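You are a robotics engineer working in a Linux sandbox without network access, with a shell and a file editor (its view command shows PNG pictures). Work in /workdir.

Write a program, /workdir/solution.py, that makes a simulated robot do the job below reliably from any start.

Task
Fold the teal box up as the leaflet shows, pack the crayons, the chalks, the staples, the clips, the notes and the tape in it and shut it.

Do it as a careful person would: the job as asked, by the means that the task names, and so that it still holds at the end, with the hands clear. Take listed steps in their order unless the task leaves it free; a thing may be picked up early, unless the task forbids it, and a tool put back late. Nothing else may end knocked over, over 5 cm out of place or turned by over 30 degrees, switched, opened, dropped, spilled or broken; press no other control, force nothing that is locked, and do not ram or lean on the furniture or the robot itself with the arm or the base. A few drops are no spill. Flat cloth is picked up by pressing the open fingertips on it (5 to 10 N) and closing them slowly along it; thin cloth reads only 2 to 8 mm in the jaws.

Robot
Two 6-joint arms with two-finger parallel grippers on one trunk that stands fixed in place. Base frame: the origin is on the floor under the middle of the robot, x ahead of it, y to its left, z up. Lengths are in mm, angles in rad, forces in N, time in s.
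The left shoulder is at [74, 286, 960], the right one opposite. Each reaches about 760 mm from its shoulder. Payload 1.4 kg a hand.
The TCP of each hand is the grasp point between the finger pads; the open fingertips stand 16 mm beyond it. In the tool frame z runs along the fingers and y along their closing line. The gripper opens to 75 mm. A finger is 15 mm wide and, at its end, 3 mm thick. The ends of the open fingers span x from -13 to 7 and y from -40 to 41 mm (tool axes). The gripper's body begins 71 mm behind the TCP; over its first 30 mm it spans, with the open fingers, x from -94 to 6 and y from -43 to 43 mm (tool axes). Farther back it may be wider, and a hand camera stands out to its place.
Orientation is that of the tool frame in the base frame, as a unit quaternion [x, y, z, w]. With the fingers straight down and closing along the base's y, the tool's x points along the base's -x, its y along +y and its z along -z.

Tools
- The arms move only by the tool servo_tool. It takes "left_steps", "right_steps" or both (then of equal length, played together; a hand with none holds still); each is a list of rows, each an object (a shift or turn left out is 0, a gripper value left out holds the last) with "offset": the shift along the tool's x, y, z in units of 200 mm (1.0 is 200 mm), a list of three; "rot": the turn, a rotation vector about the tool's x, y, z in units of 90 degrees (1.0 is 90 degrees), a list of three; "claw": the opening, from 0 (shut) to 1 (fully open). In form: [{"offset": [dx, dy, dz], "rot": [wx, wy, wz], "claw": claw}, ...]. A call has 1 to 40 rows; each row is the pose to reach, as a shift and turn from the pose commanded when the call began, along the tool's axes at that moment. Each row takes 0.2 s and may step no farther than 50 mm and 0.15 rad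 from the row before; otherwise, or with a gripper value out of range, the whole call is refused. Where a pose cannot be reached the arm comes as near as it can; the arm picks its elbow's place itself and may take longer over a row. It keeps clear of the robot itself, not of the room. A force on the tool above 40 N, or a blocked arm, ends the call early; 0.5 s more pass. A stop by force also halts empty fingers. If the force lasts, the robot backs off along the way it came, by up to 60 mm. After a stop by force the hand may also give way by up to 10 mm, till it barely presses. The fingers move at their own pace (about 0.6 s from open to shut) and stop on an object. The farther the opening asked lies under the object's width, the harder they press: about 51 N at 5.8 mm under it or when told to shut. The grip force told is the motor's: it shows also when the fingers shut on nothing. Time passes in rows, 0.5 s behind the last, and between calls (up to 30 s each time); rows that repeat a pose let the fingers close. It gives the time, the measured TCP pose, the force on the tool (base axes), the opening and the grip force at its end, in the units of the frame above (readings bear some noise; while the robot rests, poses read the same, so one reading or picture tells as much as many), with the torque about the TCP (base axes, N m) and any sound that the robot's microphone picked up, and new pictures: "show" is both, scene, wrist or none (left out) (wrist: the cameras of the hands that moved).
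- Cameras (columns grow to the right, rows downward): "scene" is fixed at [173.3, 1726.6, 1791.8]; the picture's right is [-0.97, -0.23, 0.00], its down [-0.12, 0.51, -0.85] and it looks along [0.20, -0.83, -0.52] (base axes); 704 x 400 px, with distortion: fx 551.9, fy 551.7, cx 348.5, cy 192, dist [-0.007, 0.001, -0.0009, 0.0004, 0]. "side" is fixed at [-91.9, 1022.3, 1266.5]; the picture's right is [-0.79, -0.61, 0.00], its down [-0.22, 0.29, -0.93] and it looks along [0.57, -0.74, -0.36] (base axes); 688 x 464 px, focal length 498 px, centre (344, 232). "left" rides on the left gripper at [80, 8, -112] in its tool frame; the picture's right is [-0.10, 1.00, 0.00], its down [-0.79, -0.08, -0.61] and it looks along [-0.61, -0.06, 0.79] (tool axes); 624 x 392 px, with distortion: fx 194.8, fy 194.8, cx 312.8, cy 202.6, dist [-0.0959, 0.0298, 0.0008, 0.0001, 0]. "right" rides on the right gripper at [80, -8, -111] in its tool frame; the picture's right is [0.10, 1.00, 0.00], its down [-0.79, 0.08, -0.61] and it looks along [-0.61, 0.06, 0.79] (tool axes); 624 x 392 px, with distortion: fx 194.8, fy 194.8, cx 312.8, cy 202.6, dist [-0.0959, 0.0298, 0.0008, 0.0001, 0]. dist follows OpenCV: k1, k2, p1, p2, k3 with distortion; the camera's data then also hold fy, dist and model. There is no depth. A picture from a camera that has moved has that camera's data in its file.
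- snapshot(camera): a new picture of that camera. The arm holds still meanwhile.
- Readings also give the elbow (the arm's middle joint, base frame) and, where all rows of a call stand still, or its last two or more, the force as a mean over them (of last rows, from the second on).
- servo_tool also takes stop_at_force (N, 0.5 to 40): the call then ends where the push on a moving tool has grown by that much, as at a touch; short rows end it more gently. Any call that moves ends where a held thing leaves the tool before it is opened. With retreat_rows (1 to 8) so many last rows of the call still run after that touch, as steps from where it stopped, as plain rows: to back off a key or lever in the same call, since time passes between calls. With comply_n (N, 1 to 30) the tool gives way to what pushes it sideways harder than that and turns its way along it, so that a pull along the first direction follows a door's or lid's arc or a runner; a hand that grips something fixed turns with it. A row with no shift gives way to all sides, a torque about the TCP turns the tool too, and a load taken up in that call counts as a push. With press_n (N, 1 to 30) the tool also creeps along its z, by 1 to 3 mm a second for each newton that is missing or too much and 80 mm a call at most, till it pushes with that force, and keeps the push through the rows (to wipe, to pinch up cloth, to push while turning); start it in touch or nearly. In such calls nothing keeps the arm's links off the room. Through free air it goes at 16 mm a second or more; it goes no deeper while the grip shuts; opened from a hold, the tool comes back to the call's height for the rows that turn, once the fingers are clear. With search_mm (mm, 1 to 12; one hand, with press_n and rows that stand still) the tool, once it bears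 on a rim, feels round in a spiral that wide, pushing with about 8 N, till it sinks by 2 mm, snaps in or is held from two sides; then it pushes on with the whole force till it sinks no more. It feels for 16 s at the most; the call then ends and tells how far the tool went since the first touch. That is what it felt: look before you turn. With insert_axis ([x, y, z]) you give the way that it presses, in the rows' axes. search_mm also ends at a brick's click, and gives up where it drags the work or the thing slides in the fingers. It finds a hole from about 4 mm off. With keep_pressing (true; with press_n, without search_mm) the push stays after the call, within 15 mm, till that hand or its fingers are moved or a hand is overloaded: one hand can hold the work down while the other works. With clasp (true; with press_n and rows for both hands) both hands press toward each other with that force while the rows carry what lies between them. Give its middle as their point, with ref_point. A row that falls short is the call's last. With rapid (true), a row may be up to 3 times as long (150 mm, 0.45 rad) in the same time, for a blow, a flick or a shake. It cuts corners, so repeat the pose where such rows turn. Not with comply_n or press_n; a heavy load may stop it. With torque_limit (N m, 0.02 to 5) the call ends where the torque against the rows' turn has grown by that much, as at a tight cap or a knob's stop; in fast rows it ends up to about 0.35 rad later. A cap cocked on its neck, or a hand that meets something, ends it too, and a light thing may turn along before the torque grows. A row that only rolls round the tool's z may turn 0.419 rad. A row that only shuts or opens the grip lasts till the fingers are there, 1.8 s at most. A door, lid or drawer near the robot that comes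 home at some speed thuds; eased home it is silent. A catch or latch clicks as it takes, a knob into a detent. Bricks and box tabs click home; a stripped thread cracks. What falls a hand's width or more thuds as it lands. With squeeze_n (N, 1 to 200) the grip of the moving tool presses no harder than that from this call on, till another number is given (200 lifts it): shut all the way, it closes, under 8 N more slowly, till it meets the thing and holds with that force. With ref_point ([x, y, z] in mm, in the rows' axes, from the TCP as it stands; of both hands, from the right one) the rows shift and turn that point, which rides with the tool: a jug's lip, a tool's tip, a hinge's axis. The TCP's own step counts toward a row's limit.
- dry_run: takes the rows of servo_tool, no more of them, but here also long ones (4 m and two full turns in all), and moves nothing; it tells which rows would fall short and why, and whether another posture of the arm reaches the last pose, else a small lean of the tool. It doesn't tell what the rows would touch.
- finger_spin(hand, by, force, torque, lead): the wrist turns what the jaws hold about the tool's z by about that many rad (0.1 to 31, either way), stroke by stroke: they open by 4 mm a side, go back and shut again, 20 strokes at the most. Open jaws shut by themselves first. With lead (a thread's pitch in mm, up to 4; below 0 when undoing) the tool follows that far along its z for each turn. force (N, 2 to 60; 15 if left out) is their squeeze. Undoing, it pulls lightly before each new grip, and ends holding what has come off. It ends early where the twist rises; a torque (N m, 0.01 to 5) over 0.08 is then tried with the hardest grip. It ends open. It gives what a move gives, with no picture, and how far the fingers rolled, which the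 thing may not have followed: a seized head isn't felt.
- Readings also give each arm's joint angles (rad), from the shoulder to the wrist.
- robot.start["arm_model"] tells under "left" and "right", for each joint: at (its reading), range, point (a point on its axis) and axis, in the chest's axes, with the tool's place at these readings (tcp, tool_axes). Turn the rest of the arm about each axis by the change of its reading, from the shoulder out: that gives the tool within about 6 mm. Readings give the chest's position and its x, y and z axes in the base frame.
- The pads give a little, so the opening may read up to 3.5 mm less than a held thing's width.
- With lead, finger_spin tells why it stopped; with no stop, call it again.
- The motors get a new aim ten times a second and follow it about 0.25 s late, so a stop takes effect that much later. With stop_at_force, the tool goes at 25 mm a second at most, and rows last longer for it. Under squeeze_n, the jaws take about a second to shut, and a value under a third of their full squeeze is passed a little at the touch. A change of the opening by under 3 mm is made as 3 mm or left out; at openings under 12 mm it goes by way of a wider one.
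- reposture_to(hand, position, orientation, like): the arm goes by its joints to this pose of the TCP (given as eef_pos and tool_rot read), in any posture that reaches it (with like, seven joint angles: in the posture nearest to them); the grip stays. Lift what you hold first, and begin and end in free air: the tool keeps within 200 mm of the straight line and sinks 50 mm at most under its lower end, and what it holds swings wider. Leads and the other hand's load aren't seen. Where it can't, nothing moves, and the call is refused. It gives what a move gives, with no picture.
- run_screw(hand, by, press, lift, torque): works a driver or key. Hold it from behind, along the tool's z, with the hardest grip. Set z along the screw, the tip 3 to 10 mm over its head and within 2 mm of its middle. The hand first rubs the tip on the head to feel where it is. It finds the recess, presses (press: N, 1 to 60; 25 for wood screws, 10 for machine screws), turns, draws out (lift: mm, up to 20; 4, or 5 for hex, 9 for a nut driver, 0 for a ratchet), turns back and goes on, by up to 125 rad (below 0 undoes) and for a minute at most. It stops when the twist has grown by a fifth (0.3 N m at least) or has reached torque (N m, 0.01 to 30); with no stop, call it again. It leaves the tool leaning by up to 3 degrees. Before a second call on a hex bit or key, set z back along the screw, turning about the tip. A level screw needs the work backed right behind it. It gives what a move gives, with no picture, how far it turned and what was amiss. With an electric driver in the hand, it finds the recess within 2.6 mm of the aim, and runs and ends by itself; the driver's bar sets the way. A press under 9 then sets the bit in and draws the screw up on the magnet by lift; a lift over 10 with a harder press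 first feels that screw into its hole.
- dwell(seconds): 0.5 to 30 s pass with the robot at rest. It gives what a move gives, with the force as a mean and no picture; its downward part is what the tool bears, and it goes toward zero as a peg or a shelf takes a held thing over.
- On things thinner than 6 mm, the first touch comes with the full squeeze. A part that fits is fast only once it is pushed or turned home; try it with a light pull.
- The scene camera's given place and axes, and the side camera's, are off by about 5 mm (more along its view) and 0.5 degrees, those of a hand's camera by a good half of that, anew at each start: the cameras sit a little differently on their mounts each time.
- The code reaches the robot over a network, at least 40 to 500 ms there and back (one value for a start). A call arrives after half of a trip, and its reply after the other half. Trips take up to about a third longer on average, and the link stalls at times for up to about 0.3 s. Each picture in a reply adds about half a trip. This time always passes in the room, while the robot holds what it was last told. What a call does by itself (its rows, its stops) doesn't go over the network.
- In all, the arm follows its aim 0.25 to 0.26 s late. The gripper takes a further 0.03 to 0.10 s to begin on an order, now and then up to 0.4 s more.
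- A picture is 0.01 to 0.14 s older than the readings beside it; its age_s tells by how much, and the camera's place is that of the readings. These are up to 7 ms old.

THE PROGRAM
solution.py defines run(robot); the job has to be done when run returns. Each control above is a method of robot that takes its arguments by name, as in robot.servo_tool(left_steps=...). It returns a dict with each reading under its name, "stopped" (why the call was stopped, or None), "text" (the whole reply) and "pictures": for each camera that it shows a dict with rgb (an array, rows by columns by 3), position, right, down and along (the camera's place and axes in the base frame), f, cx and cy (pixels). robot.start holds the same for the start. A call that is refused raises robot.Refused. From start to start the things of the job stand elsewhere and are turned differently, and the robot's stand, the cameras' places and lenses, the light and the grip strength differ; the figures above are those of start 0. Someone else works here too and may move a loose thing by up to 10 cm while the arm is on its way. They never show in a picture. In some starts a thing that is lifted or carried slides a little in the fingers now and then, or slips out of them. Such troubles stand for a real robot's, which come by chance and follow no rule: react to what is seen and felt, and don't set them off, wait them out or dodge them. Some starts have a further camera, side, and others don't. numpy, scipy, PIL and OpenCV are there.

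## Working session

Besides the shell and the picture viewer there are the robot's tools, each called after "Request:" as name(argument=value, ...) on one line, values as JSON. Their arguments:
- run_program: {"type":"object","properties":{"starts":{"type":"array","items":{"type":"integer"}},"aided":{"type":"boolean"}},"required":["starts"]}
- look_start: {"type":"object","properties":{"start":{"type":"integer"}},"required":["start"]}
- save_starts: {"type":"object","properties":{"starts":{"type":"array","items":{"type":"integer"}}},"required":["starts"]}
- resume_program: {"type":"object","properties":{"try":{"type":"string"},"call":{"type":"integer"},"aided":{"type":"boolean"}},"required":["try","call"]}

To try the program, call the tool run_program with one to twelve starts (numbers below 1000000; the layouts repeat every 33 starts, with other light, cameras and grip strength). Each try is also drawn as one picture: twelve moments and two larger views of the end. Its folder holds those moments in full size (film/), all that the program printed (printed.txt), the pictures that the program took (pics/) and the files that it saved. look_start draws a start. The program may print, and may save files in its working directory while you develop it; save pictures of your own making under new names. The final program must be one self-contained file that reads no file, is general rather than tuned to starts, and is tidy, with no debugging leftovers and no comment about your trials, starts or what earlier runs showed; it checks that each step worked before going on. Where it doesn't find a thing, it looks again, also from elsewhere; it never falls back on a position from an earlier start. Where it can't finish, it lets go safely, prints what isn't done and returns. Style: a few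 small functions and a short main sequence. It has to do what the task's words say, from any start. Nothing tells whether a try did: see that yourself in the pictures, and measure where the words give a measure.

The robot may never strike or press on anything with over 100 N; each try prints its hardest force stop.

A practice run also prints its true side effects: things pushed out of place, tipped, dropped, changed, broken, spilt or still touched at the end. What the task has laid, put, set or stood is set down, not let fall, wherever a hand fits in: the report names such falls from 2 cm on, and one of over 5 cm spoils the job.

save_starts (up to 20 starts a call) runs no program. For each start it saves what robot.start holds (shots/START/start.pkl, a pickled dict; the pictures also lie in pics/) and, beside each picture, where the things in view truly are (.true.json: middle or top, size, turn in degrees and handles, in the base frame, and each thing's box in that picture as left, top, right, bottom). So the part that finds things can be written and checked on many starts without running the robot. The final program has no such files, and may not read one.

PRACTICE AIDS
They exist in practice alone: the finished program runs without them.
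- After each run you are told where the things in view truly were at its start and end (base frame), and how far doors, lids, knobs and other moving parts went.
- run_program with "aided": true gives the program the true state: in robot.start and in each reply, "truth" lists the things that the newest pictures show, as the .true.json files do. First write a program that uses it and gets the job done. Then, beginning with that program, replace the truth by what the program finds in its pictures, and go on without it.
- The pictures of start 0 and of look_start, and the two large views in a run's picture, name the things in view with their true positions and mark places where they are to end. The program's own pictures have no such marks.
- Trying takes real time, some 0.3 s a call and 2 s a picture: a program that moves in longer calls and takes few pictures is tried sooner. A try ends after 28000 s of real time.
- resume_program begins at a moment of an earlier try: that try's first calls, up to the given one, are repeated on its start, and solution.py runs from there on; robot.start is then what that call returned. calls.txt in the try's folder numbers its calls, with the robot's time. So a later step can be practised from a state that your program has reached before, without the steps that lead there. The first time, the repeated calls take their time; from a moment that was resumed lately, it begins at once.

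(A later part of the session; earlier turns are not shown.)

```bash
cd /workdir; cat src/a_geom.py src/c_box.py src/f_plan.py
```

```text
"""Fold a mailer box up from its flat blank, pack six things in it and shut it.

Lengths are in mm, forces in N and angles in degrees (joints in rad).  The box frame lies on the table under the
middle of the box's floor, with y toward the lid.  The hands' cameras measure the box before and after each step.
"""
import collections
import contextlib
import itertools
import re

import cv2
import numpy as np
from numpy.linalg import inv, norm
from scipy.ndimage import map_coordinates
from scipy.optimize import least_squares, minimize
from scipy.sparse import coo_matrix
from scipy.sparse.csgraph import dijkstra
from scipy.spatial import ConvexHull, cKDTree
from scipy.spatial.transform import Rotation

X, Y, Z = np.eye(3)
TABLE = 740.0


class Failed(Exception):
    """A step did not work, even when tried again."""


class Stopped(Exception):
    """A move ended early."""


def require(done, trouble):
    if not done:
        raise Failed(trouble)


# ---------------------------------------------------------------- geometry

def rot(vector):
    return cv2.Rodrigues(np.asarray(vector, float))[0]


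def rotvec(matrix):
    return Rotation.from_matrix(matrix).as_rotvec()


def pose(matrix=np.eye(3), point=(0, 0, 0)):
    result = np.eye(4)
    result[:3, :3], result[:3, 3] = matrix, point
    return result


def shift(x, y, z):
    return pose(point=(x, y, z))


def turn(axis, angle, about=(0, 0, 0)):
    matrix = rot(np.multiply(axis, np.radians(angle)))
    return pose(matrix, about - matrix @ about)


def apply(frame, points):
    return np.asarray(points, float) @ frame[:3, :3].T + frame[:3, 3]


def spots_at(poses, points):
    """The points as carried by each of the poses."""
    return np.swapaxes(poses[..., :3, :3] @ np.transpose(points) + poses[..., :3, 3:], -1, -2)


def blend(a, b, part):
    return pose(a[:3, :3] @ rot(rotvec(a[:3, :3].T @ b[:3, :3]) * part), a[:3, 3] + (b[:3, 3] - a[:3, 3]) * part)


def apart(a, b):
    """The distance and the angle between two poses."""
    return norm(a[:3, 3] - b[:3, 3]), np.degrees(norm(rotvec(a[:3, :3].T @ b[:3, :3])))


def on_table(x, y, yaw):
    return shift(x, y, TABLE) @ turn(Z, yaw)


def heading(vector):
    return np.degrees(np.arctan2(vector[1], vector[0]))


def place_of(frame):
    return np.array([frame[0, 3], frame[1, 3], heading(frame[:, 0])])


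def wrap(angle):
    return (angle + 180) % 360 - 180


def cos_sin(angle):
    return np.cos(np.radians(angle)), np.sin(np.radians(angle))


def unit(vectors):
    return vectors / np.maximum(norm(vectors, axis=-1, keepdims=True), 1e-9)
# ---------------------------------------------------------------- the box and how it is seen

CARD = 3.0


def mirrored(half):
    return half + [(-x, y) for x, y in reversed(half)]


def blank():
    """The panels: name -> parent, outward direction, distance of the hinge, outline."""
    panels = {
        'floor': (None, Y, 0, mirrored([(106.5, -74), (106.5, 74)])),
        'front wall': ('floor', -Y, 74, mirrored([(106.5, -119.1), (106.5, -74)])),
        'wall top': ('front wall', -Y, 119.1, mirrored([(103.9, -125.9), (103.9, -119.1)])),
        'inner wall': ('wall top', -Y, 125.9, mirrored(
            [(42, -169), (42, -172), (77, -172), (77, -169), (101.3, -169), (103.7, -125.9)])),
        'back wall': ('floor', Y, 74, mirrored([(106.5, 74), (106.5, 118.8)])),
        'lid': ('back wall', Y, 118.8, mirrored([(102.3, 118.8), (102.3, 257)])),
        'tuck': ('lid', Y, 257, mirrored([(97.8, 257), (85.4, 294.1)]))}
    right = {
        'side': ('floor', X, 106.5, [(106.5, -70.7), (152, -70.7), (152, 70.7), (106.5, 70.7)]),
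        'front ear': ('side', -Y, 70.7, [(109.5, -70.7), (109.5, -129.4), (140, -129.4), (150, -109.7), (150, -70.7)]),
        'back ear': ('side', Y, 70.7, [(150, 70.7), (150, 103.6), (140, 123.3), (109.5, 123.3), (109.5, 70.7)]),
        'wing': ('lid', X, 102.3, [(102.3, 126), (112, 130.5), (121, 137), (130.5, 149.5), (139.2, 166.8),
                                   (139.2, 236), (102.3, 251.2)])}
    for side, sign in (('right ', 1), ('left ', -1)):
        for name, (parent, outward, hinge, outline) in right.items():
            panels[side + name] = (side + parent if parent == 'side' else parent, outward * [sign, 1, 1], hinge,
                                   [(sign * x, y) for x, y in outline[::sign]])
    return panels


PANELS = blank()
NAMES = list(PANELS)
SIDES = ['left side', 'right side']
HINGES = np.array([outward * distance + Z * CARD / 2 for _, outward, distance, _ in PANELS.values()])
HINGE_AXES = np.array([np.cross(outward, Z) for _, outward, _, _ in PANELS.values()])
SLOTS = [[(x, -70), (x, -65), (x + 36.5, -65), (x + 36.5, -70)] for x in (-77.5, 41)]


def panel_map():
    """Which panel lies where in the flat blank, in cells of a quarter millimetre."""
    cells = np.full((2000, 1300), 255, np.uint8)
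    for index, outline in [*enumerate(panel[3] for panel in PANELS.values()), *((255, slot) for slot in SLOTS)]:
        cv2.fillPoly(cells, [np.int32((np.add(outline, [162, 190]) * 4).round())], index)
    return cells


def rim_points():
    """Points along the panels' rims in the flat blank: their panels, places and directions."""
    found = []
    for index, outline in [*enumerate(panel[3] for panel in PANELS.values()), *((0, slot) for slot in SLOTS)]:
        corners = np.c_[outline, np.full(len(outline), CARD / 2)]
        for a, b in zip(corners, np.roll(corners, -1, 0)):
            count = int(norm(b - a) / 5) if norm(b - a) > 9 else 0
            found += [(index, a + (b - a) * (k + 0.5) / count, unit(b - a)) for k in range(count)]
    return map(np.array, zip(*found))


def owners(points):
    """The panels in which these points of the flat blank lie."""
    column, row = np.clip(points[..., 0] * 4 + 648.5, 0, 1299), np.clip(points[..., 1] * 4 + 760.5, 0, 1999)
    return PANEL_MAP.take(np.int32(row) * 1300 + np.int32(column))


PANEL_MAP = panel_map()
RIM_PANEL, RIM_POINT, RIM_ALONG = rim_points()
RIM_CREASE = owners(RIM_POINT + np.cross(RIM_ALONG, Z)) < 255


def borne_by(names):
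    """The numbers of these panels and of all that hang on them."""
    found = set(names)
    for name, (parent, *_) in PANELS.items():
        found |= {name} if parent in found else set()
    return [NAMES.index(name) for name in found]


def panel_frames(angles):
    """For each panel, the pose that takes it from the flat blank to its place in the box frame."""
    frames = np.tile(np.eye(4), (len(NAMES), 1, 1))
    frames[:, :3, :3] = Rotation.from_rotvec(HINGE_AXES * np.radians([[angles[name]] for name in NAMES])).as_matrix()
    frames[:, :3, 3] = HINGES - carried(frames, HINGES, 0)
    for index, name in enumerate(NAMES[1:], 1):
        frames[index] = frames[NAMES.index(PANELS[name][0])] @ frames[index]
    return frames


def carried(frames, points, weight=1):
    return np.einsum('nij,nj->ni', frames[:, :3, :3], points) + weight * frames[:, :3, 3]


def cast(frames, rays, panels=range(len(NAMES))):
    """For rays from the frames' origin: the depth at which each meets these panels, and whether on a teal face."""
    back = np.float32(inv(frames[panels]))
    eyes, local = back[:, None, :3, 3:], (back[:, :3, :3] @ np.float32(rays.T))[:, None]
    height = eyes[:, :, 2] - CARD / 2
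    reach = (np.sign(height) * np.float32([[1], [0], [-1]]) * CARD / 2 - height) / (local[:, :, 2] + 1e-9)
    spots = np.moveaxis(eyes[:, :, :2] + local[:, :, :2] * reach[:, :, None], 2, -1)
    reach[(owners(spots) != np.reshape(panels, (-1, 1, 1))) | (reach <= 0)] = np.inf
    faces = np.where(abs(height[:, 0]) > CARD / 2, reach[:, 0], np.inf).min(0, initial=np.inf)
    depth = reach.min((0, 1), initial=np.inf)
    return depth, np.isfinite(faces) & (faces == depth)


def visible_rim(view, frames):
    """The rim points where a teal face should be seen to end: panels, places in the blank, pixels, normals."""
    facing = np.sign(inv(frames)[:, 2, 3] - CARD / 2)[RIM_PANEL]
    flat, own = RIM_POINT + np.outer(facing, Z) * CARD / 2, frames[RIM_PANEL]
    points = carried(own, flat)
    pixels, normals = view.outline(points, carried(own, RIM_ALONG, 0), carried(own, np.cross(RIM_ALONG, Z), 0))
    depth, inside = cast(frames, view.rays(pixels - 1.5 * normals))
    beyond, outside = cast(frames, view.rays(pixels + normals))
    good = inside & ~outside & (abs(depth - points[:, 2]) < 10) & (points[:, 2] > 30)
    good &= (sample(view.clear, pixels, 0) > 0) & (np.isinf(beyond) | ~RIM_CREASE)
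    return RIM_PANEL[good], flat[good], pixels[good], normals[good]


def teal_edges(view, pixels, normals, reach):
    """Seek where the teal ends along each normal; gives that pixel and whether there is such an edge."""
    def gate(inner, outer):
        purity = sample(view.purity, inner)
        return (purity > 0.22) & (sample(view.purity, outer) < 0.7 * purity) & (sample(view.clear, outer, 0) > 0)

    edges, fall = find_edges(view.tint, pixels, normals, reach, gate)
    return edges, fall > 4


def fit_box(view, frame, angles, loose, reaches, pivot, tilt, unknown=()):
    """Fit the box's pose and its loose angles (name -> slack) to the teal edges, but for those of unknown panels.

    Gives the pose, the angles, the spreads of the unknowns and the share of the expected edges that was found.
    """
    def state(x):
        moved = frame @ shift(*(pivot + x[3:6])) @ pose(rot(np.radians(x[:3]))) @ shift(*-pivot)
        return moved, {**angles, **{name: angles[name] + change for name, change in zip(loose, x[6:])}}

    def frames_of(x):
        moved, bent = state(x)
        return inv(view.pose) @ moved @ panel_frames(bent)

    slack = np.r_[tilt, tilt, 10, 30, 30, 5 * tilt, list(loose.values())]
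    x, spread, share = 0 * slack, slack, 0
    for reach in reaches:
        panels, flat, pixels, normals = visible_rim(view, frames_of(x))
        edges, good = teal_edges(view, pixels, normals, reach)
        good &= ~np.isin(panels, borne_by(unknown))
        if good.sum() < 25:
            return frame, angles, slack, 0

        def misses(x):
            return ((view.project(carried(frames_of(x)[panels], flat)) - edges) * normals).sum(1)[good]

        x, spread = settle(misses, x, slack, reach / 4)
        share = (abs(misses(x)) < 1.2).sum() / len(good)
    return *state(x), spread, share


class Coverage:
    """Where a view shows teal, and where neither that nor shadow or print, on a coarse grid."""

    def __init__(self, view, frame, angles, moving=()):
        pixels = np.argwhere(view.clear[::4, ::4])[:, ::-1] * 4
        bright = np.uint8(~view.teal & (view.value > 0.16)) * view.clear
        _, parts, stats, _ = cv2.connectedComponentsWithStats(cv2.morphologyEx(bright, cv2.MORPH_OPEN, np.ones((9, 9))))
        other = (parts > 0) & (stats[parts, cv2.CC_STAT_AREA] > 3000)
        self.teal, self.other = view.teal[pixels[:, 1], pixels[:, 0]], other[pixels[:, 1], pixels[:, 0]]
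        self.teal &= (abs(apply(inv(frame), view.on_plane(pixels, TABLE)) - Y * 60) < [190, 270, 50]).all(1)
        self.rays, self.camera, self.moving = view.rays(pixels), inv(view.pose) @ frame, borne_by(moving)
        self.still = cast(self.camera @ panel_frames(angles), self.rays, np.setdiff1d(range(len(NAMES)), self.moving))

    def mismatch(self, angles):
        """In how many spots teal is missing on the card or shows beside it, and in how many the card is in view."""
        depth, expected = cast(self.camera @ panel_frames(angles), self.rays, self.moving)
        depth, expected = np.minimum(depth, self.still[0]), expected | self.still[1]
        return (expected & self.other | self.teal & np.isinf(depth)).sum(), max(expected.sum(), 1)


def evidence(view, frame, angles, guesses):
    """How well a picture bears out each of these guesses at some of the angles."""
    coverage, scores = Coverage(view, frame, angles, guesses[0]), []
    for guess in guesses:
        found = teal_edges(view, *visible_rim(view, coverage.camera @ panel_frames({**angles, **guess}))[2:], 2.5)[1]
        scores.append(found.sum() - 0.6 * (~found).sum() - 0.25 * coverage.mismatch({**angles, **guess})[0])
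    return np.array(scores)


def search_box(views, angles, places):
    """The place on the table (x, y, yaw), at or near one of those given, where the card covers most teal."""
    rows, columns = np.mgrid[20:2000:56, 20:1300:56].reshape(2, -1)
    owner = PANEL_MAP[rows, columns]
    flat = np.c_[columns / 4 - 162, rows / 4 - 190, 0 * rows + CARD / 2][owner < 255]
    points = carried(panel_frames(angles)[owner[owner < 255]], flat)
    maps = [cv2.GaussianBlur(np.float32(view.teal * 1.3 - 0.3) * view.clear, (0, 0), 2) for view in views]

    def cover(place):
        return sum(sample(image, view.project(apply(inv(view.pose) @ on_table(*place), points))).mean()
                   for view, image in zip(views, maps)) / len(views)

    tries = [minimize(lambda place: -cover(place), start, method='Nelder-Mead',
                      options={'initial_simplex': start + np.vstack([np.zeros(3), np.diag([20, 20, 10])]),
                               'xatol': 0.5, 'fatol': 1})
             for start in np.array(sorted(places, key=cover)[-6:], float)]
    best = min(tries, key=lambda result: result.fun)
    return best.x, -best.fun
# ---------------------------------------------------------------- choosing how to work, and where

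# Ways to do a step: for each, its data, the hand's poses in the box frame and a penalty.  The footing must lie on
# the table.  Where the step takes two hands, the other one presses the box down at one of the held points, or goes
# through one of the held sets of poses.  The working hand bears down with the given force.
Ways = collections.namedtuple('Ways', 'options poses penalties footing held down', defaults=(None, 0))

HOLD = 16
LEANS = np.array([turn(X, tilt) @ turn(Y, -pitch) @ turn(Z, roll)
                  for tilt in (0, -20, 20) for roll in (0, -45, 45) for pitch in (10, 25, 40)])
CELL, CELLS = np.array([25, 30, 15]), np.array([41, 45, 24])     # the grid of places (x, y, yaw) for the box


def clearance(poses, gap, points):
    """How far the hand stays from these points, and its body from the table, in each pose in the box frame."""
    parts = hand_parts(gap)
    room = spots_at(poses, np.vstack([parts[0][4:], parts[1][4:], *parts[2:]]))[..., 2].min(-1)
    local = (points - poses[..., None, :3, 3]) @ poses[..., :3, :3]
    for part in parts:
        faces = np.unique(ConvexHull(part).equations.round(3), axis=0)
        room = np.minimum(room, (local @ faces[:, :3].T + faces[:, 3]).max(-1).min(-1))
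    return room


def strain(room):
    return 40 * np.maximum(0.3 - room, 0) + 1e3 * np.maximum(0.08 - room, 0)


def arms_apart(first, second):
    """The room between two arms; the last but two axes of their balls list poses, of which any two may meet."""
    radii = [np.tile(RADII[:balls.shape[-2]], balls.shape[-3]) for balls in (first, second)]
    a, b = (np.float32(balls).reshape(*balls.shape[:-3], -1, 3) for balls in (first, second))
    squares = (a * a).sum(-1)[..., None] + (b * b).sum(-1)[..., None, :] - 2 * a @ np.swapaxes(b, -1, -2)
    return ((np.sqrt(abs(squares)) - radii[1]).min(-1) - radii[0]).min(-1)


def holds(arm, frames, held, leans):
    """Sets of poses in which an arm could hold the box, for each of the frames."""
    if held.ndim > 2:
        return frames[:, None, None] @ held
    spots = spots_at(frames, held)
    out = unit((spots - arm.shoulder) * [1, 1, 0])
    poses = np.tile(np.eye(4), (*spots.shape[:2], 1, 1))
    poses[..., :3, :] = np.stack([-out, np.cross(Z, out), 0 * out - Z, spots], -1)
    return (poses[:, :, None] @ leans).reshape(len(frames), -1, 1, 4, 4)


def holding(job, arm, spots):
    """The cost of each of these sets of poses for the holding arm, and its balls there."""
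    joints = arm.solve(spots)[0]
    own = strain(arm.room(spots, HOLD).min(-1)) + 25 * (1 + spots[..., -1, 2, 2]) + 3 * intrusion(job, spots).max(-1)
    return own, np.concatenate([arm.balls(joints), arm.balls(joints, -HOLD * Z)], -3)


def jostling(between):
    return 0.5 * np.maximum(45 - between, 0) + 2 * np.maximum(18 - between, 0)


def costs(job, ways, frames):
    """The cost of each way for each arm, with the box in each of these frames."""
    poses = frames[:, None, None] @ ways.poses
    overhang = np.maximum(job.edge - spots_at(frames, ways.footing)[..., 0].min(1), 0)
    table = np.stack([strain(arm.room(poses, ways.down).min(2)) for arm in job.arms], 1) + ways.penalties
    reach = np.stack([norm(poses[..., :2, 3] - arm.shoulder[:2], axis=-1).max(2) for arm in job.arms], 1)
    table += np.maximum(reach - 450, 0) / 6 + 5 * overhang[:, None, None] + 3 * intrusion(job, poses).max(2)[:, None]
    for own, worker, holder in zip(np.swapaxes(table, 0, 1), job.arms, job.arms[::-1]) if ways.held is not None else ():
        hopeful = own <= np.minimum(own.min(1, keepdims=True) + 15, max(own.min() + 15, 60))
        places, index = np.unique(np.nonzero(hopeful)[0], return_inverse=True)
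        extra, balls = holding(job, holder, holds(holder, frames[places], ways.held, LEANS[:3]))
        theirs = worker.balls(worker.solve(poses[hopeful][:, [0, len(ways.poses[0]) // 2, -1]])[0])
        own[hopeful] += (extra[index] + jostling(arms_apart(balls[index, ..., :10, :], theirs[:, None, :, :10]))).min(1)
        own[~hopeful] += 300
    return table


def choose(job, ways):
    """The best arm and way where the box lies; the other arm is parked."""
    table = costs(job, ways, job.frame[None])[0]
    arm, way = np.unravel_index(table.argmin(), table.shape)
    park(job, job.arms[1 - arm])
    trace(job, job.arms[arm], f'choose {table.min():.0f}')
    return job.arms[arm], ways.options[way]


def coming(arm, poses):
    """The arm's balls on its way from where it is parked to just over each of these poses."""
    start, ends = arm.solve(arm.parked)[0], arm.solve(shift(0, 0, 70) @ poses)[0]
    return arm.balls(start + (ends[..., None, :] - start) * np.array([[0.4], [0.6], [0.8], [1]]))


def best_hold(job, worker, aims, held, obstacles):
    """The other hand's hold that keeps best away from the obstacles and from the worker: its cost and its poses."""
    arm, (poses, _, pushes) = job.other(worker), map(np.array, zip(*job.placed(aims)))
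    spots, joints = holds(arm, job.frame[None], held, LEANS)[0], worker.solve(poses)[0]
    own, balls = holding(job, arm, spots)
    theirs = np.vstack([coming(worker, poses[0]), worker.balls(joints, pushes), worker.balls(joints)])
    hands = np.minimum(arms_apart(balls, theirs), arms_apart(coming(arm, spots[:, 0]), theirs[-1:]))
    walls = clearance(inv(job.frame) @ spots[:, 0], 0, obstacles)
    total = own + jostling(hands) + 4 * np.maximum(12 - walls, 0)
    best = total.argmin()
    return total[best], inv(job.frame) @ spots[best], f'hands {hands[best]:.0f} walls {walls[best]:.0f} own {own[best]:.0f}'


def choose_pair(job, ways, path, obstacles):
    """The best working arm and way for two hands, given the aims of a way, and the other hand's poses; parks the worker."""
    table, plans = costs(job, ways._replace(held=None), job.frame[None])[0], []
    for arm, way in zip(*np.unravel_index(np.argsort(table, None)[:12], table.shape)):
        if not plans or table[arm, way] < min(plan[0] for plan in plans) - 5:
            cost, spots, note = best_hold(job, job.arms[arm], path(ways.options[way]), ways.held, obstacles)
            plans.append((table[arm, way] + cost, job.arms[arm], ways.options[way], spots, note))
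    cost, arm, option, spots, note = min(plans, key=lambda plan: plan[0])
    trace(job, arm, f'choose hold {spots[0, :3, 3].round()} cost {cost:.0f} {note}')
    park(job, arm)
    return arm, option, spots


def press(job, arm, spot, gap=None, force=HOLD):
    """Come down gently on a spot of the box and bear on it."""
    job.move(arm, job.aims([shift(0, 0, 13) @ spot], gap), squeeze_n=200)
    job.move(arm, job.aims([shift(0, 0, -3) @ spot] * 2) + job.aims([spot], down=force), step=1.7)


def hold_floor(job, ways, path, height, force=HOLD):
    """Press the floor down with one hand and bring the other over the start of its path; gives that arm and its way."""
    arm, option, (spot,) = choose_pair(job, ways, path, job.raised())
    hover(job, job.other(arm), spot, 0, 70)
    press(job, job.other(arm), spot, 0, force)
    start = path(option)[0]
    job.travel(arm, job.frame @ shift(0, 0, height) @ start.pose, start.gap)
    measure(job, arm, job.picture(arm))
    return arm, option


def lift_off(job, arm):
    job.move(arm, [Aim(), Aim(shift(0, 0, 8) @ arm.goal), Aim(shift(0, 0, 100) @ arm.goal)])


def pinch(point, direction, flip):
    """The jaws across the flat card, their tips at this point of it and pointing this way along it."""
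    along = np.r_[cos_sin(direction), 0]
    return pose(np.array([np.cross(flip * Z, along), flip * Z, along]).T, [*point, CARD / 2])


def side_grips(job, rows, pitches, depth):
    """Grips from above on the sides that stand up, and their penalties."""
    sides = {name: sign for name, sign in (('left side', -1), ('right side', 1)) if job.angles[name] > 50}
    grips = np.array([job.panel(name) @ pinch((sign * (152 - depth), y), 90 + sign * 90 + pitch, flip)
                      for name, sign in sides.items() for y in rows for pitch in pitches for flip in (1, -1)])
    return grips, 3 * np.maximum(8 - clearance(grips, 24, job.raised(sides)), 0)


def grasp(job, arm, grip, gap, force):
    """Close the jaws on a standing panel."""
    hover(job, arm, grip @ shift(0, 0, -45), gap, 25)
    job.move(arm, job.aims([grip @ shift(0, 0, -45), grip]), step=12)
    job.move(arm, job.aims([grip] * 4, 0), squeeze_n=force)
    if arm.opening < 0.8:
        raise Stopped


def release(job, arm, gap):
    back = arm.goal @ shift(0, 0, -45)
    job.move(arm, [Aim()] * 2 + [Aim(None, gap)] * 3 + [Aim(back), Aim(shift(0, 0, 45) @ back)], squeeze_n=200)


def crowding(job, frames):
    """By how much the box comes too near to other things, or to the robot, in each of these frames."""
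    rim = spots_at(frames, job.rim()[::6])
    return np.maximum(12 - np.minimum(on_map(job.clearing, rim), rim[..., 0] - 100).min(-1), 0)


def carry(job, arm, grip, route):
    """Take the box by a side and slide it along a route."""
    park(job, job.other(arm))
    grasp(job, arm, grip, 30, 30)
    job.move(arm, [Aim(shift(0, 0, 4) @ frame @ grip) for frame in route] + [Aim(route[-1] @ grip)], step=15)
    job.frame = route[-1]
    release(job, arm, 30)
    look(job, arm)


def free_places(job):
    """The cells of the grid round the box through which it may slide, its own first, and the frames there."""
    cells = np.indices(CELLS).reshape(3, -1).T
    places = place_of(job.frame) + ((cells + CELLS // 2) % CELLS - CELLS // 2) * CELL
    near = (abs(places[:, :2] - [job.edge + 180, 210]) < [150, 290]).all(1) | (cells == 0).all(1)
    frames = np.array([on_table(*place) for place in places[near]])
    middles = spots_at(frames, [job.rim().mean(0)])[:, 0, 0]
    free = (crowding(job, frames) <= crowding(job, frames[0]) + 1) & (middles >= min(job.edge + 65, middles[0]))
    return cells[near][free], frames[free]


def slides(job, frames, pairs, grips, penalties):
    """The least effort of sliding the box from the first frame to each, and the step before on that way.

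    Nodes number the frames: first with the box let go, then for each grip of each arm.
    """
    poses, count = frames[:, None] @ grips, len(frames)
    tolls = np.hstack([strain(arm.room(poses) - intrusion(job, poses) / 50) for arm in job.arms])
    usable, (a, b) = tolls < 45, pairs.T
    (pair, hand), (place, grip) = np.nonzero(usable[a] & usable[b]), np.nonzero(usable)
    lengths = 0.7 * norm(np.c_[(frames[a] - frames[b])[:, :2, 3] / 30, (frames[a] - frames[b])[:, :2, 0] * 4], axis=1)
    efforts = np.r_[lengths[pair] + tolls[a[pair], hand] / 15, 3 + np.tile(penalties, 2)[grip] / 2 + tolls[usable] / 6]
    ends = np.r_[a[pair] + count * (hand + 1), place], np.r_[b[pair] + count * (hand + 1), place + count * (grip + 1)]
    return dijkstra(coo_matrix((efforts, ends), 2 * [count + tolls.size]), False, 0, True)


def plan_carries(job, steps, limit, urgent):
    """The carries that take the box to the best place for these steps, and the cost of the urgent ones there."""
    (cells, frames), (grips, penalties) = free_places(job), side_grips(job, (-25, 25), range(-30, 31, 15), 28)
    pairs = cKDTree(cells, boxsize=CELLS).query_pairs(1.5, output_type='ndarray')
    efforts, before = slides(job, frames, pairs, grips, penalties + 15 * (1 + grips[:, 2, 2]))
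    count = len(frames)
    each, wanted = np.full((len(steps), count), 1e3), np.nonzero(np.isfinite(efforts[:count]))[0]
    for row, ways in zip(each, steps):
        for batch in np.array_split(wanted, len(wanted) // 200 + 1):
            row[batch] = costs(job, ways, frames[batch]).min((1, 2))
        wanted = wanted[each[0, wanted] <= each[0].min() + 100]
    worst = each[:urgent].max(0)
    around = np.bincount(pairs.ravel(), np.minimum(worst, 150)[pairs[:, ::-1].ravel()] - 40, count) / 18
    target = (worst + np.minimum(each, 2 * limit).sum(0) + 0.2 * around + efforts[:count] + 5 * crowding(job, frames)).argmin()
    nodes = [target]
    while nodes[0]:
        nodes.insert(0, before[nodes[0]])
    hops = [(divmod(hand - 1, len(grips)), np.array(list(part)) % count)
            for hand, part in itertools.groupby(nodes, lambda node: node // count) if hand]
    trace(job, job.left, f'arrange {worst[0]:.0f} -> {place_of(frames[target]).round()} {each[:, target].round()} hops {[(arm, len(p)) for (arm, _), p in hops]}')
    return [(job.arms[arm], grips[grip], frames[route]) for (arm, grip), route in hops], worst[target]


def arrange(job, steps, limit=18, urgent=1):
    """Unless the urgent first of these steps go well where the box lies, slide it to where all of them go best."""
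    enough = limit
    for _ in range(3):
        here = max(costs(job, ways, job.frame[None]).min() for ways in steps[:urgent])
        if here <= enough or max(map(job.angles.get, SIDES)) <= 50:
            return
        carries, there = plan_carries(job, steps, limit, urgent)
        for details in carries if there < here - 10 else ():
            carry(job, *details)
        enough = max(limit, there + 20)


def attempt(job, step, *details):
    """Do a step; if a move of it is cut short, get the hands free."""
    try:
        step(*details)
    except Stopped:
        recover(job)


def review(job, guesses):
    """Find out with the nearer hand's camera which of the guesses at the box's angles has come true."""
    arm = min(job.arms, key=lambda arm: norm(job.local(arm)[:3, 3]))
    park(job, job.other(arm))
    examine(job, arm, guesses)
    mark(job)


def work_on(job, name, wanted, step, tries, gain=60):
    """Repeat a step till a panel rests at the wanted angle or beyond, looking after each time; tells whether it does."""
    for _ in range(tries):
        if job.angles[name] >= wanted:
            break
        attempt(job, step)
        before = job.angles[name]
        review(job, outcomes(job, name, max(before - 12, -60 * ('ear' in name)), min(before + gain, 108)))
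    return job.angles[name] >= wanted
```

```bash
cd /workdir; cat src/g_fold.py src/h_tray.py
```

```text
# ---------------------------------------------------------------- creasing a flap with one hand

LEAN, NIP = 50, 9


class Crease:
    """A way for the jaws to stand across a hinge: one finger on the flat card, the other beyond the flap's edge."""

    def __init__(self, name, along, flip, pitch):
        _, self.outward, distance, outline = PANELS[name]
        self.length = max(np.dot(outline, self.outward[:2])) - distance
        self.force = 2.1 * np.ptp(np.dot(outline, np.cross(Z, self.outward)[:2])) / self.length
        self.hinge = self.outward * distance + abs(np.cross(Z, self.outward)) * along
        self.name, self.flip, self.pitch = name, flip, pitch

    def pose(self, inside, lean, gap, height=0):
        """The inner fingertip this far inside the hinge, the hand leaning inward over it."""
        cos, sin = cos_sin(lean)
        span, across = self.outward * cos + Z * sin, self.flip * np.cross(self.outward, Z)
        along = self.outward * sin - Z * cos
        axes = np.array([across, np.cross(along, across), along]).T @ turn(Y, -self.pitch)[:3, :3]
        corner = axes[:, 0] * (5 if self.pitch > 0 else -7 if self.pitch < 0 else 0)
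        return pose(axes, self.hinge - self.outward * inside + Z * (CARD + height) + span * gap / 2 - corner)

    def stance(self, inside, angle, depth):
        """The lean and the gap at which the outer finger holds the flap at this angle, its edge that far up the pad."""
        cos, sin = cos_sin(angle)
        edge = np.array([inside + self.length * cos, self.length * sin - CARD / 2])
        face = edge - 9 * np.array([cos, sin]) + CARD / 2 * np.array([sin, -cos])
        lean = heading(edge) - np.degrees(np.arcsin(min(depth / norm(edge), 1)))
        lean = np.clip(min(max(lean, angle - 90), heading(face)), -3, LEAN)
        crossing = (inside * sin + CARD) / np.sin(np.radians(angle - lean)) if angle > 90 + lean else 0
        return lean, max(edge @ cos_sin(lean), crossing)


def crease_ways(job, name):
    middle = 200 if 'wing' in name else 0
    options = [Crease(name, middle + along, flip, pitch)
               for along in (-16, 16) for flip in (1, -1) for pitch in range(-15, 36, 5)]
    poses = np.array([[way.pose(20, lean, 50) for lean in (-3, LEAN)] for way in options])
    free = clearance(poses, 50, job.raised([name, *(other for other in NAMES if PANELS[other][0] == name)])).min(1)
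    footing = [way.hinge + way.outward * reach for way in (options[0], options[-1]) for reach in (15, -60)]
    return Ways(options, poses, [abs(way.pitch) for way in options] + 10 * np.maximum(10 - free, 0), footing, down=27)


def stand(job, arm, way, inside, lean, gap, force):
    """Set the inner finger down on the card and press."""
    hover(job, arm, way.pose(inside, lean, gap), gap, 45)
    press(job, arm, way.pose(inside, lean, gap), gap, force)


def let_go(job, arm, way, inside, held, free):
    """Let the flap spring back, going from one lean and gap to another about the inner finger, and lift the hand off."""
    stances = np.linspace(held, free, 6)[1:]
    job.move(arm, [Aim(job.frame @ way.pose(inside, lean, gap), gap, -6 * Z) for lean, gap in stances])
    job.move(arm, job.aims([way.pose(inside, *free, height) for height in (0, 6, 70)]))


def pry(job, arm, way, extra, down=25):
    """Break a flat flap's crease: nip its cut edge against the finger on the card and rock the hand inward."""
    away = unit((way.hinge - apply(inv(job.frame), arm.shoulder)) * [1, 1, 0]) @ way.outward
    gap, lean = way.length + NIP + 5.5, -4 - 4 * max(away, 0) - extra       # the load tips the hand away from the shoulder
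    stand(job, arm, way, NIP, lean, gap, down)
    job.move(arm, job.aims([way.pose(NIP, lean, gap - 5)] * 6, 0, down), squeeze_n=22)
    job.move(arm, job.aims([way.pose(NIP, lean, gap - 6) for lean in np.linspace(lean + 8, 32, 5)], 0, down))
    job.move(arm, job.aims([way.pose(NIP, LEAN, gap - 7)], 0, down), squeeze_n=2 * way.force)
    trace(job, arm, f'pry {away:.1f} {lean:.0f}')
    let_go(job, arm, way, NIP, (LEAN, gap - 7), (10, JAWS))


def flatten(job, arm, way, inside, seconds, force=28):
    """With the outer fingertip on the flap that leans far over, press it down onto the card and let it up again."""
    def aim(angle, force):
        cos, sin = cos_sin(angle)
        radius = min(way.length - 7, inside * cos_sin(48)[1] / cos_sin(228 - angle)[1])
        tip = radius * np.array([cos, sin]) + CARD / 2 * np.array([sin, -cos - 1]) + [inside, 0]
        return job.placed([Aim(way.pose(inside, heading(tip), norm(tip)), norm(tip), -force * (Z + way.outward / 4))])[0]

    job.move(arm, [aim(angle, force) for angle in (138, 144, 150, 156, 162, 168, 174, 174, 174)], step=8, squeeze_n=200)
    job.wait(seconds)
    trace(job, arm, 'flat')
    job.move(arm, [aim(angle, force) for angle, force in ((165, 20), (150, 14), (135, 12))], step=8)


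def fold_over(job, arm, way, most, seconds=0, down=24):
    """Stand one finger on the card and carry the raised flap over with the other, like a pair of compasses."""
    start = job.angles[way.name]
    depth = 12 if start > 50 else min(way.length * cos_sin(start)[1], 30)
    inside = max(spot for spot in range(10, int(way.length) + 7) if way.stance(spot, start, depth)[1] < JAWS - 7)
    lean, gap = way.stance(inside, start, depth)
    most = min(most, LEAN + np.degrees(np.arccos(max((4 - inside * cos_sin(LEAN)[0]) / way.length, -1))))
    stand(job, arm, way, inside, lean, JAWS, down)
    stances = [(lean, gap)] * 4 + [way.stance(inside, angle, depth) for angle in np.r_[start:most:6, [most] * 3]]
    job.move(arm, [Aim(job.frame @ way.pose(inside, lean, gap), max(gap - 4, 0), -down * Z)
                   for lean, gap in stances], squeeze_n=2.5 * way.force)
    trace(job, arm, f'fold {inside} {most:.0f} {stances[-1][0]:.0f} {stances[-1][1]:.0f}')
    if seconds:
        flatten(job, arm, way, inside, seconds)
    let_go(job, arm, way, inside, stances[-1], (max(lean, 3), JAWS))


def crease(job, name, wanted, later=(), tries=9):
    """Bend a flap of the flat card so far over that it comes to rest at the wanted angle."""
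    def step():
        arrange(job, [crease_ways(job, flap) for flap in (name, *later)])
        arm, way = choose(job, crease_ways(job, name))
        trace(job, arm, f'choose way {way.flip} {way.pitch}')
        if job.angles[name] < 8:
            pry(job, arm, way, next(extras))
        elif job.angles[name] <= 50:
            fold_over(job, arm, way, 117)
        else:
            fold_over(job, arm, way, 132 if wanted > 75 else 126, 0 if wanted < 75 else 12)

    extras = itertools.cycle((0, 2.5, -2))
    return work_on(job, name, wanted, step, tries)
# ---------------------------------------------------------------- ears and walls

FINGERTIPS = np.array([(x, y, z) for xs, half, z in (((-7, 5), 3, 0), ((-28, 5), 8.7, -30)) for x in xs for y in (-half, half)])


def floor_points(rows):
    return np.array([(x, y, CARD) for x in (-55, 0, 55) for y in rows])


def behind_ear(job, name, yaw, angle):
    """The pose in which the shut fingertips touch the back of an ear at this angle, leaning so that they alone do."""
    side, outward = PANELS[name][:2]
    ear = job.panel(name, {name: angle, side: 90})
    ahead, hand = ear[:3, 2], pointing((0, 0, 0), yaw)
    reaches = apply(hand, FINGERTIPS) @ ahead
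    hand = turn(np.cross(ahead, Z), heading([30, reaches[4:].max() - reaches[:4].max() + 2])) @ hand
    corners = apply(hand, FINGERTIPS[:4])
    middle = corners.mean(0)
    height = np.interp(angle, (0, 60), (8.5, 17)) + middle[2] - corners[:, 2].min()
    depth = ((corners - middle) @ ahead).max()
    return shift(*apply(ear, (106.5 + height) * PANELS[side][1] + 113 * outward - depth * Z) - middle) @ hand


def ear_ways(job, name):
    """Hands for sweeping an ear.  They must touch it low down at first, or the side leans over and the ear jams."""
    yaws = range(0, 360, 20)
    poses = np.array([[behind_ear(job, name, yaw, angle) for angle in (-68, -20, 30, 90, 145)] for yaw in yaws])
    free = clearance(poses, 0, job.raised([name])).min(1)
    penalties = 60 * (1 + poses[:, :, 2, 2]).mean(1) + 2 * np.maximum(5 - free, 0)
    return Ways(yaws, poses, penalties, floor_points([-40, 40]), floor_points(-PANELS[name][1][1] * np.array([0, 42])))


def fold_ear(job, name, later=()):
    """Sweep an ear in with the shut fingertips, while the other hand holds the floor."""
    def sweep(yaw):
        start = job.angles[name]
        return [Aim(behind_ear(job, name, yaw, angle), 0, job.panel(name, {name: angle})[:3, 2] * np.clip((angle - start) / 10, 0, 1.8))
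                for angle in np.linspace(start - 24, ends[0], 18)]

    def step():
        ways = ear_ways(job, name)
        arrange(job, [ways, *later], 25)
        arm, yaw = hold_floor(job, ways, sweep, 70)
        aims = job.placed(sweep(yaw))
        job.move(arm, aims + aims[-1:] * 2, step=15)
        trace(job, arm, f'ear {yaw} {job.local(arm)[:3, 2].round(1)} {job.local(arm)[:3, 0].round(1)}')
        ends.pop(0)
        back = job.aims([behind_ear(job, name, yaw, angle) for angle in range(130, 49, -20)])
        job.move(arm, back + [Aim(shift(0, 0, 70) @ back[-1].pose)])
        park(job, arm)
        lift_off(job, job.other(arm))

    ends = [145, 151, 157, 160, 160]
    require(work_on(job, name, 66, step, 5, 160), f'the {name} would not fold')


def tipped(wall, angle):
    """The tray's pose when tipped over a wall's hinge."""
    outward = PANELS[wall][1]
    return turn(np.cross(Z, outward), angle, 74 * outward)


def tip_ways(job, wall, most):
    outward = PANELS[wall][1]
    grips, penalties = side_grips(job, outward[1] * np.array([20, 33, 46]), range(-40, 41, 10), 36)
    poses = np.array([tipped(wall, angle) for angle in np.linspace(0, most, 4)]) @ grips[:, None]
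    beyond = job.raised()[(job.raised() @ outward > 120) | (job.raised()[:, 2] < 0)]
    penalties += 2 * np.maximum(12 - clearance(poses[:, -1], 0, beyond), 0) + 8 - grips[:, :3, 3] @ outward / 6
    return Ways(grips, poses, penalties, [(x, outward[1] * y, 0) for x in (-70, 70) for y in (0, 145)], down=5)


def raise_wall(job, wall, most, later=()):
    """Take the tray by a side and tip it over a wall's hinge, so that the table bends the wall up."""
    def step():
        arrange(job, [tip_ways(job, wall, most), *later])
        arm, grip = choose(job, tip_ways(job, wall, most))
        grasp(job, arm, grip, 26, 200)
        route = [tipped(wall, angle) @ grip for angle in np.linspace(0, most, 13)]
        job.move(arm, job.aims(route + route[-1:] * 3, 0, 5))
        trace(job, arm, 'tip')
        job.move(arm, job.aims(route[::-2], 0, 2) + job.aims([grip]))
        release(job, arm, 34)

    require(work_on(job, wall, 22, step, 4), f'the {wall} would not rise')


# The front flap's way over the ears: the angles of its three creases, the hand's lean and gap, the push in and up.
# The wall is eased back before the flap comes down, so that the ears which it drove inward lie against it again.
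RAISING = [(90, 20, 9, 8, 55, 8, -6), (91, 36, 9, 8, 55, 6, -8), (86, 48, 9, 8, 55, 1, -10), (86, 68, 9, 5, 55, 0, -11),
           (88, 88, 10, 0, 55, 0, -12)]
CURLING = [(91, 90, 25, 0, 44, -1, -16), (91, 85, 50, 0, 30, 0, -14), (91, 80, 80, 0, 14, 0, -10), (90, 90, 90, 0, 9, 0, -5)]
# For a flap that is bent already: the outer fingertip's y and z, the hand's lean and gap, the push in and up.
PROPPING = [(-128, 26, 35, 72, 0, 0), (-100, 28, 35, 72, 1, 0), (-78, 36, 35, 72, 9, 0), (-78, 36, 33, 50, 7, -4),
            (-78, 35, 20, 44, 4, -10), (-79, 34, 8, 44, 1, -13)]
FLAP = ['front wall', 'wall top', 'inner wall']
HANDS = list(itertools.product((1, -1), (0, 10, 20)))        # which way round the hand is, and its lean along the wall


def behind_flap(job, hand, wall, top, fold, lean, gap):
    """The pose with the inner fingertip behind the front flap's end, at these angles of its creases."""
    flip, pitch = hand
    edge = apply(job.panel('inner wall', dict(zip(FLAP, (wall, top, fold)))), [-20 * flip, -169, 0])
    cos, sin = cos_sin(max(wall + top + fold, 100 - lean))
    tip = np.maximum(edge + 11 * np.array([0, cos, -sin]) - Y * 3 * (wall + top + fold < 190), [-np.inf, -np.inf, 0])
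    return pointing(tip, 90, lean, 90 * flip) @ turn(Y, -pitch) @ shift(0, -flip * gap / 2, 0)


def before_wall(hand, y, z, lean, gap):
    """The pose with the outer fingertip at a point in front of the wall."""
    flip, pitch = hand
    return pointing([-20 * flip, y, z], 90, lean, 90 * flip) @ turn(Y, -pitch) @ shift(0, flip * gap / 2, 0)


def astride(hand, rock=0):
    """The pose with the jaws deep down on both sides of the double wall."""
    flip, pitch = hand
    return pointing([-10 * flip, -68, 16], 90, 0, 90 * flip) @ turn(Y, -pitch) @ turn(Y, -rock, -15 * Z)


def roll_path(job, hand):
    """The aims that take the front flap from where it stands to where it is shut."""
    wall, top, fold = (job.angles[name] for name in FLAP)
    rows = [(max(wall, 30), top, fold, 10, 55, -2, 0), (max(70, wall), top + 5, fold + 4, 10, 55, 4, -1), *RAISING, *CURLING]
    aims = [Aim(behind_flap(job, hand, *row[:5]), row[4], (0, *row[5:])) for row in rows]
    propping = [Aim(before_wall(hand, *row[:4]), row[3], (0, *row[4:])) for row in PROPPING]
    return aims if top + fold < 30 else propping + aims[-len(CURLING):]


def roll_ways(job):
    rolling = np.array([[roll_path(job, hand)[index].pose for index in (0, 2, -4)] for hand in HANDS])
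    held = np.array([(x, y, CARD) for x in (-45, 0, 45) for y in (30, 55)])
    return Ways(HANDS, np.hstack([rolling, rock_ways().poses]), [5 - pitch / 4 for _, pitch in HANDS],
                floor_points([-74, 55]), held, 16)


def rock_ways():
    poses = np.array([[astride(hand, -12), astride(hand, 12)] for hand in HANDS])
    return Ways(HANDS, poses, [pitch / 4 for _, pitch in HANDS], floor_points([-74, 55]), down=21)


def top_ways():
    spots = np.array([turn(Y, tilt, np.array([0, -66, 50])) @ pointing([0, -66, 50], 90, 4, roll)
                      for tilt in range(-30, 31, 10) for roll in (0, 180)])
    return Ways(spots, spots[:, None], 60 * (1 + spots[:, 2, 2]), floor_points([-74, 0]), down=22)


def rock_in(job, arm, hand):
    """Squeeze the double wall and rock it downward, so that its tabs find their slots."""
    job.move(arm, job.aims([astride(hand)] * 6, 0), squeeze_n=24)
    rocks = [astride(hand, rock) for rock in (0, 12, -12, 12, -12, 12, -12, 0) for _ in range(3)]
    job.move(arm, job.aims(rocks, 0, 21), step=10)
    trace(job, arm, 'rocked')
    job.move(arm, job.aims([astride(hand)] * 2) + job.aims([astride(hand)] * 4 + [shift(0, 0, 90) @ astride(hand)], 50),
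             squeeze_n=200)


def roll_flap(job):
    """Roll the front flap over the ears with one finger and squeeze it shut against the other."""
    arrange(job, [roll_ways(job), top_ways()], 25)
    arm, hand = hold_floor(job, roll_ways(job), lambda hand: roll_path(job, hand), 45, 21)
    job.move(job.other(arm), [Aim(None, None, job.frame[:3, :3] @ [0, -3, -21])])
    aims = job.placed(roll_path(job, hand))
    for part in (aims[:-7], aims[-7:-5], aims[-5:-4], aims[-4:-2], aims[-2:] + [aims[-1]._replace(gap=0)] * 4):
        job.move(arm, part + part[-1:], step=5, squeeze_n=200)
        trace(job, arm, 'roll')
    if 7 < arm.opening < 12:
        job.angles.update(dict.fromkeys([*FLAP, *SIDES, 'left front ear', 'right front ear'], 90))
        job.move(arm, [Aim(None, 20)] * 3 + job.aims([astride(hand)]), step=8)
        lift_off(job, job.other(arm))
        park(job, job.other(arm))
        return rock_in(job, arm, hand)
    job.move(arm, [Aim(None, 55)] * 3 + job.aims([shift(0, -10, 90) @ astride(hand)]), step=8)
    park(job, arm)
    lift_off(job, job.other(arm))


def seat_wall(job):
    """Press the double wall down on its top."""
    arrange(job, [top_ways()])
    arm, spot = choose(job, top_ways())
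    hover(job, arm, spot, 0, 80)
    press(job, arm, spot, 0, 22)
    trace(job, arm, 'top')
    job.move(arm, job.aims([spot, shift(0, 0, 80) @ spot]))


def lock_wall(job):
    """Make the double front wall and work it down till its tabs click home."""
    for _ in range(5):
        if job.angles['inner wall'] != 90:
            attempt(job, roll_flap, job)
        if job.angles['inner wall'] != 90:
            review(job, [dict(zip(FLAP, (wall, top, fold))) for wall in range(20, 96, 8)
                         for top in range(0, 91, 10) for fold in (top / 4, 45)])
    require(job.angles['inner wall'] == 90, 'the front flap would not go over the ears')
    for _ in range(5):
        mark(job)
        seat_wall(job)
        if job.clicks:
            return
        arm, hand = choose(job, rock_ways())
        hover(job, arm, astride(hand), 40)
        job.move(arm, job.aims([astride(hand)]), step=8)
        rock_in(job, arm, hand)
    raise Failed('the front wall would not lock')
```

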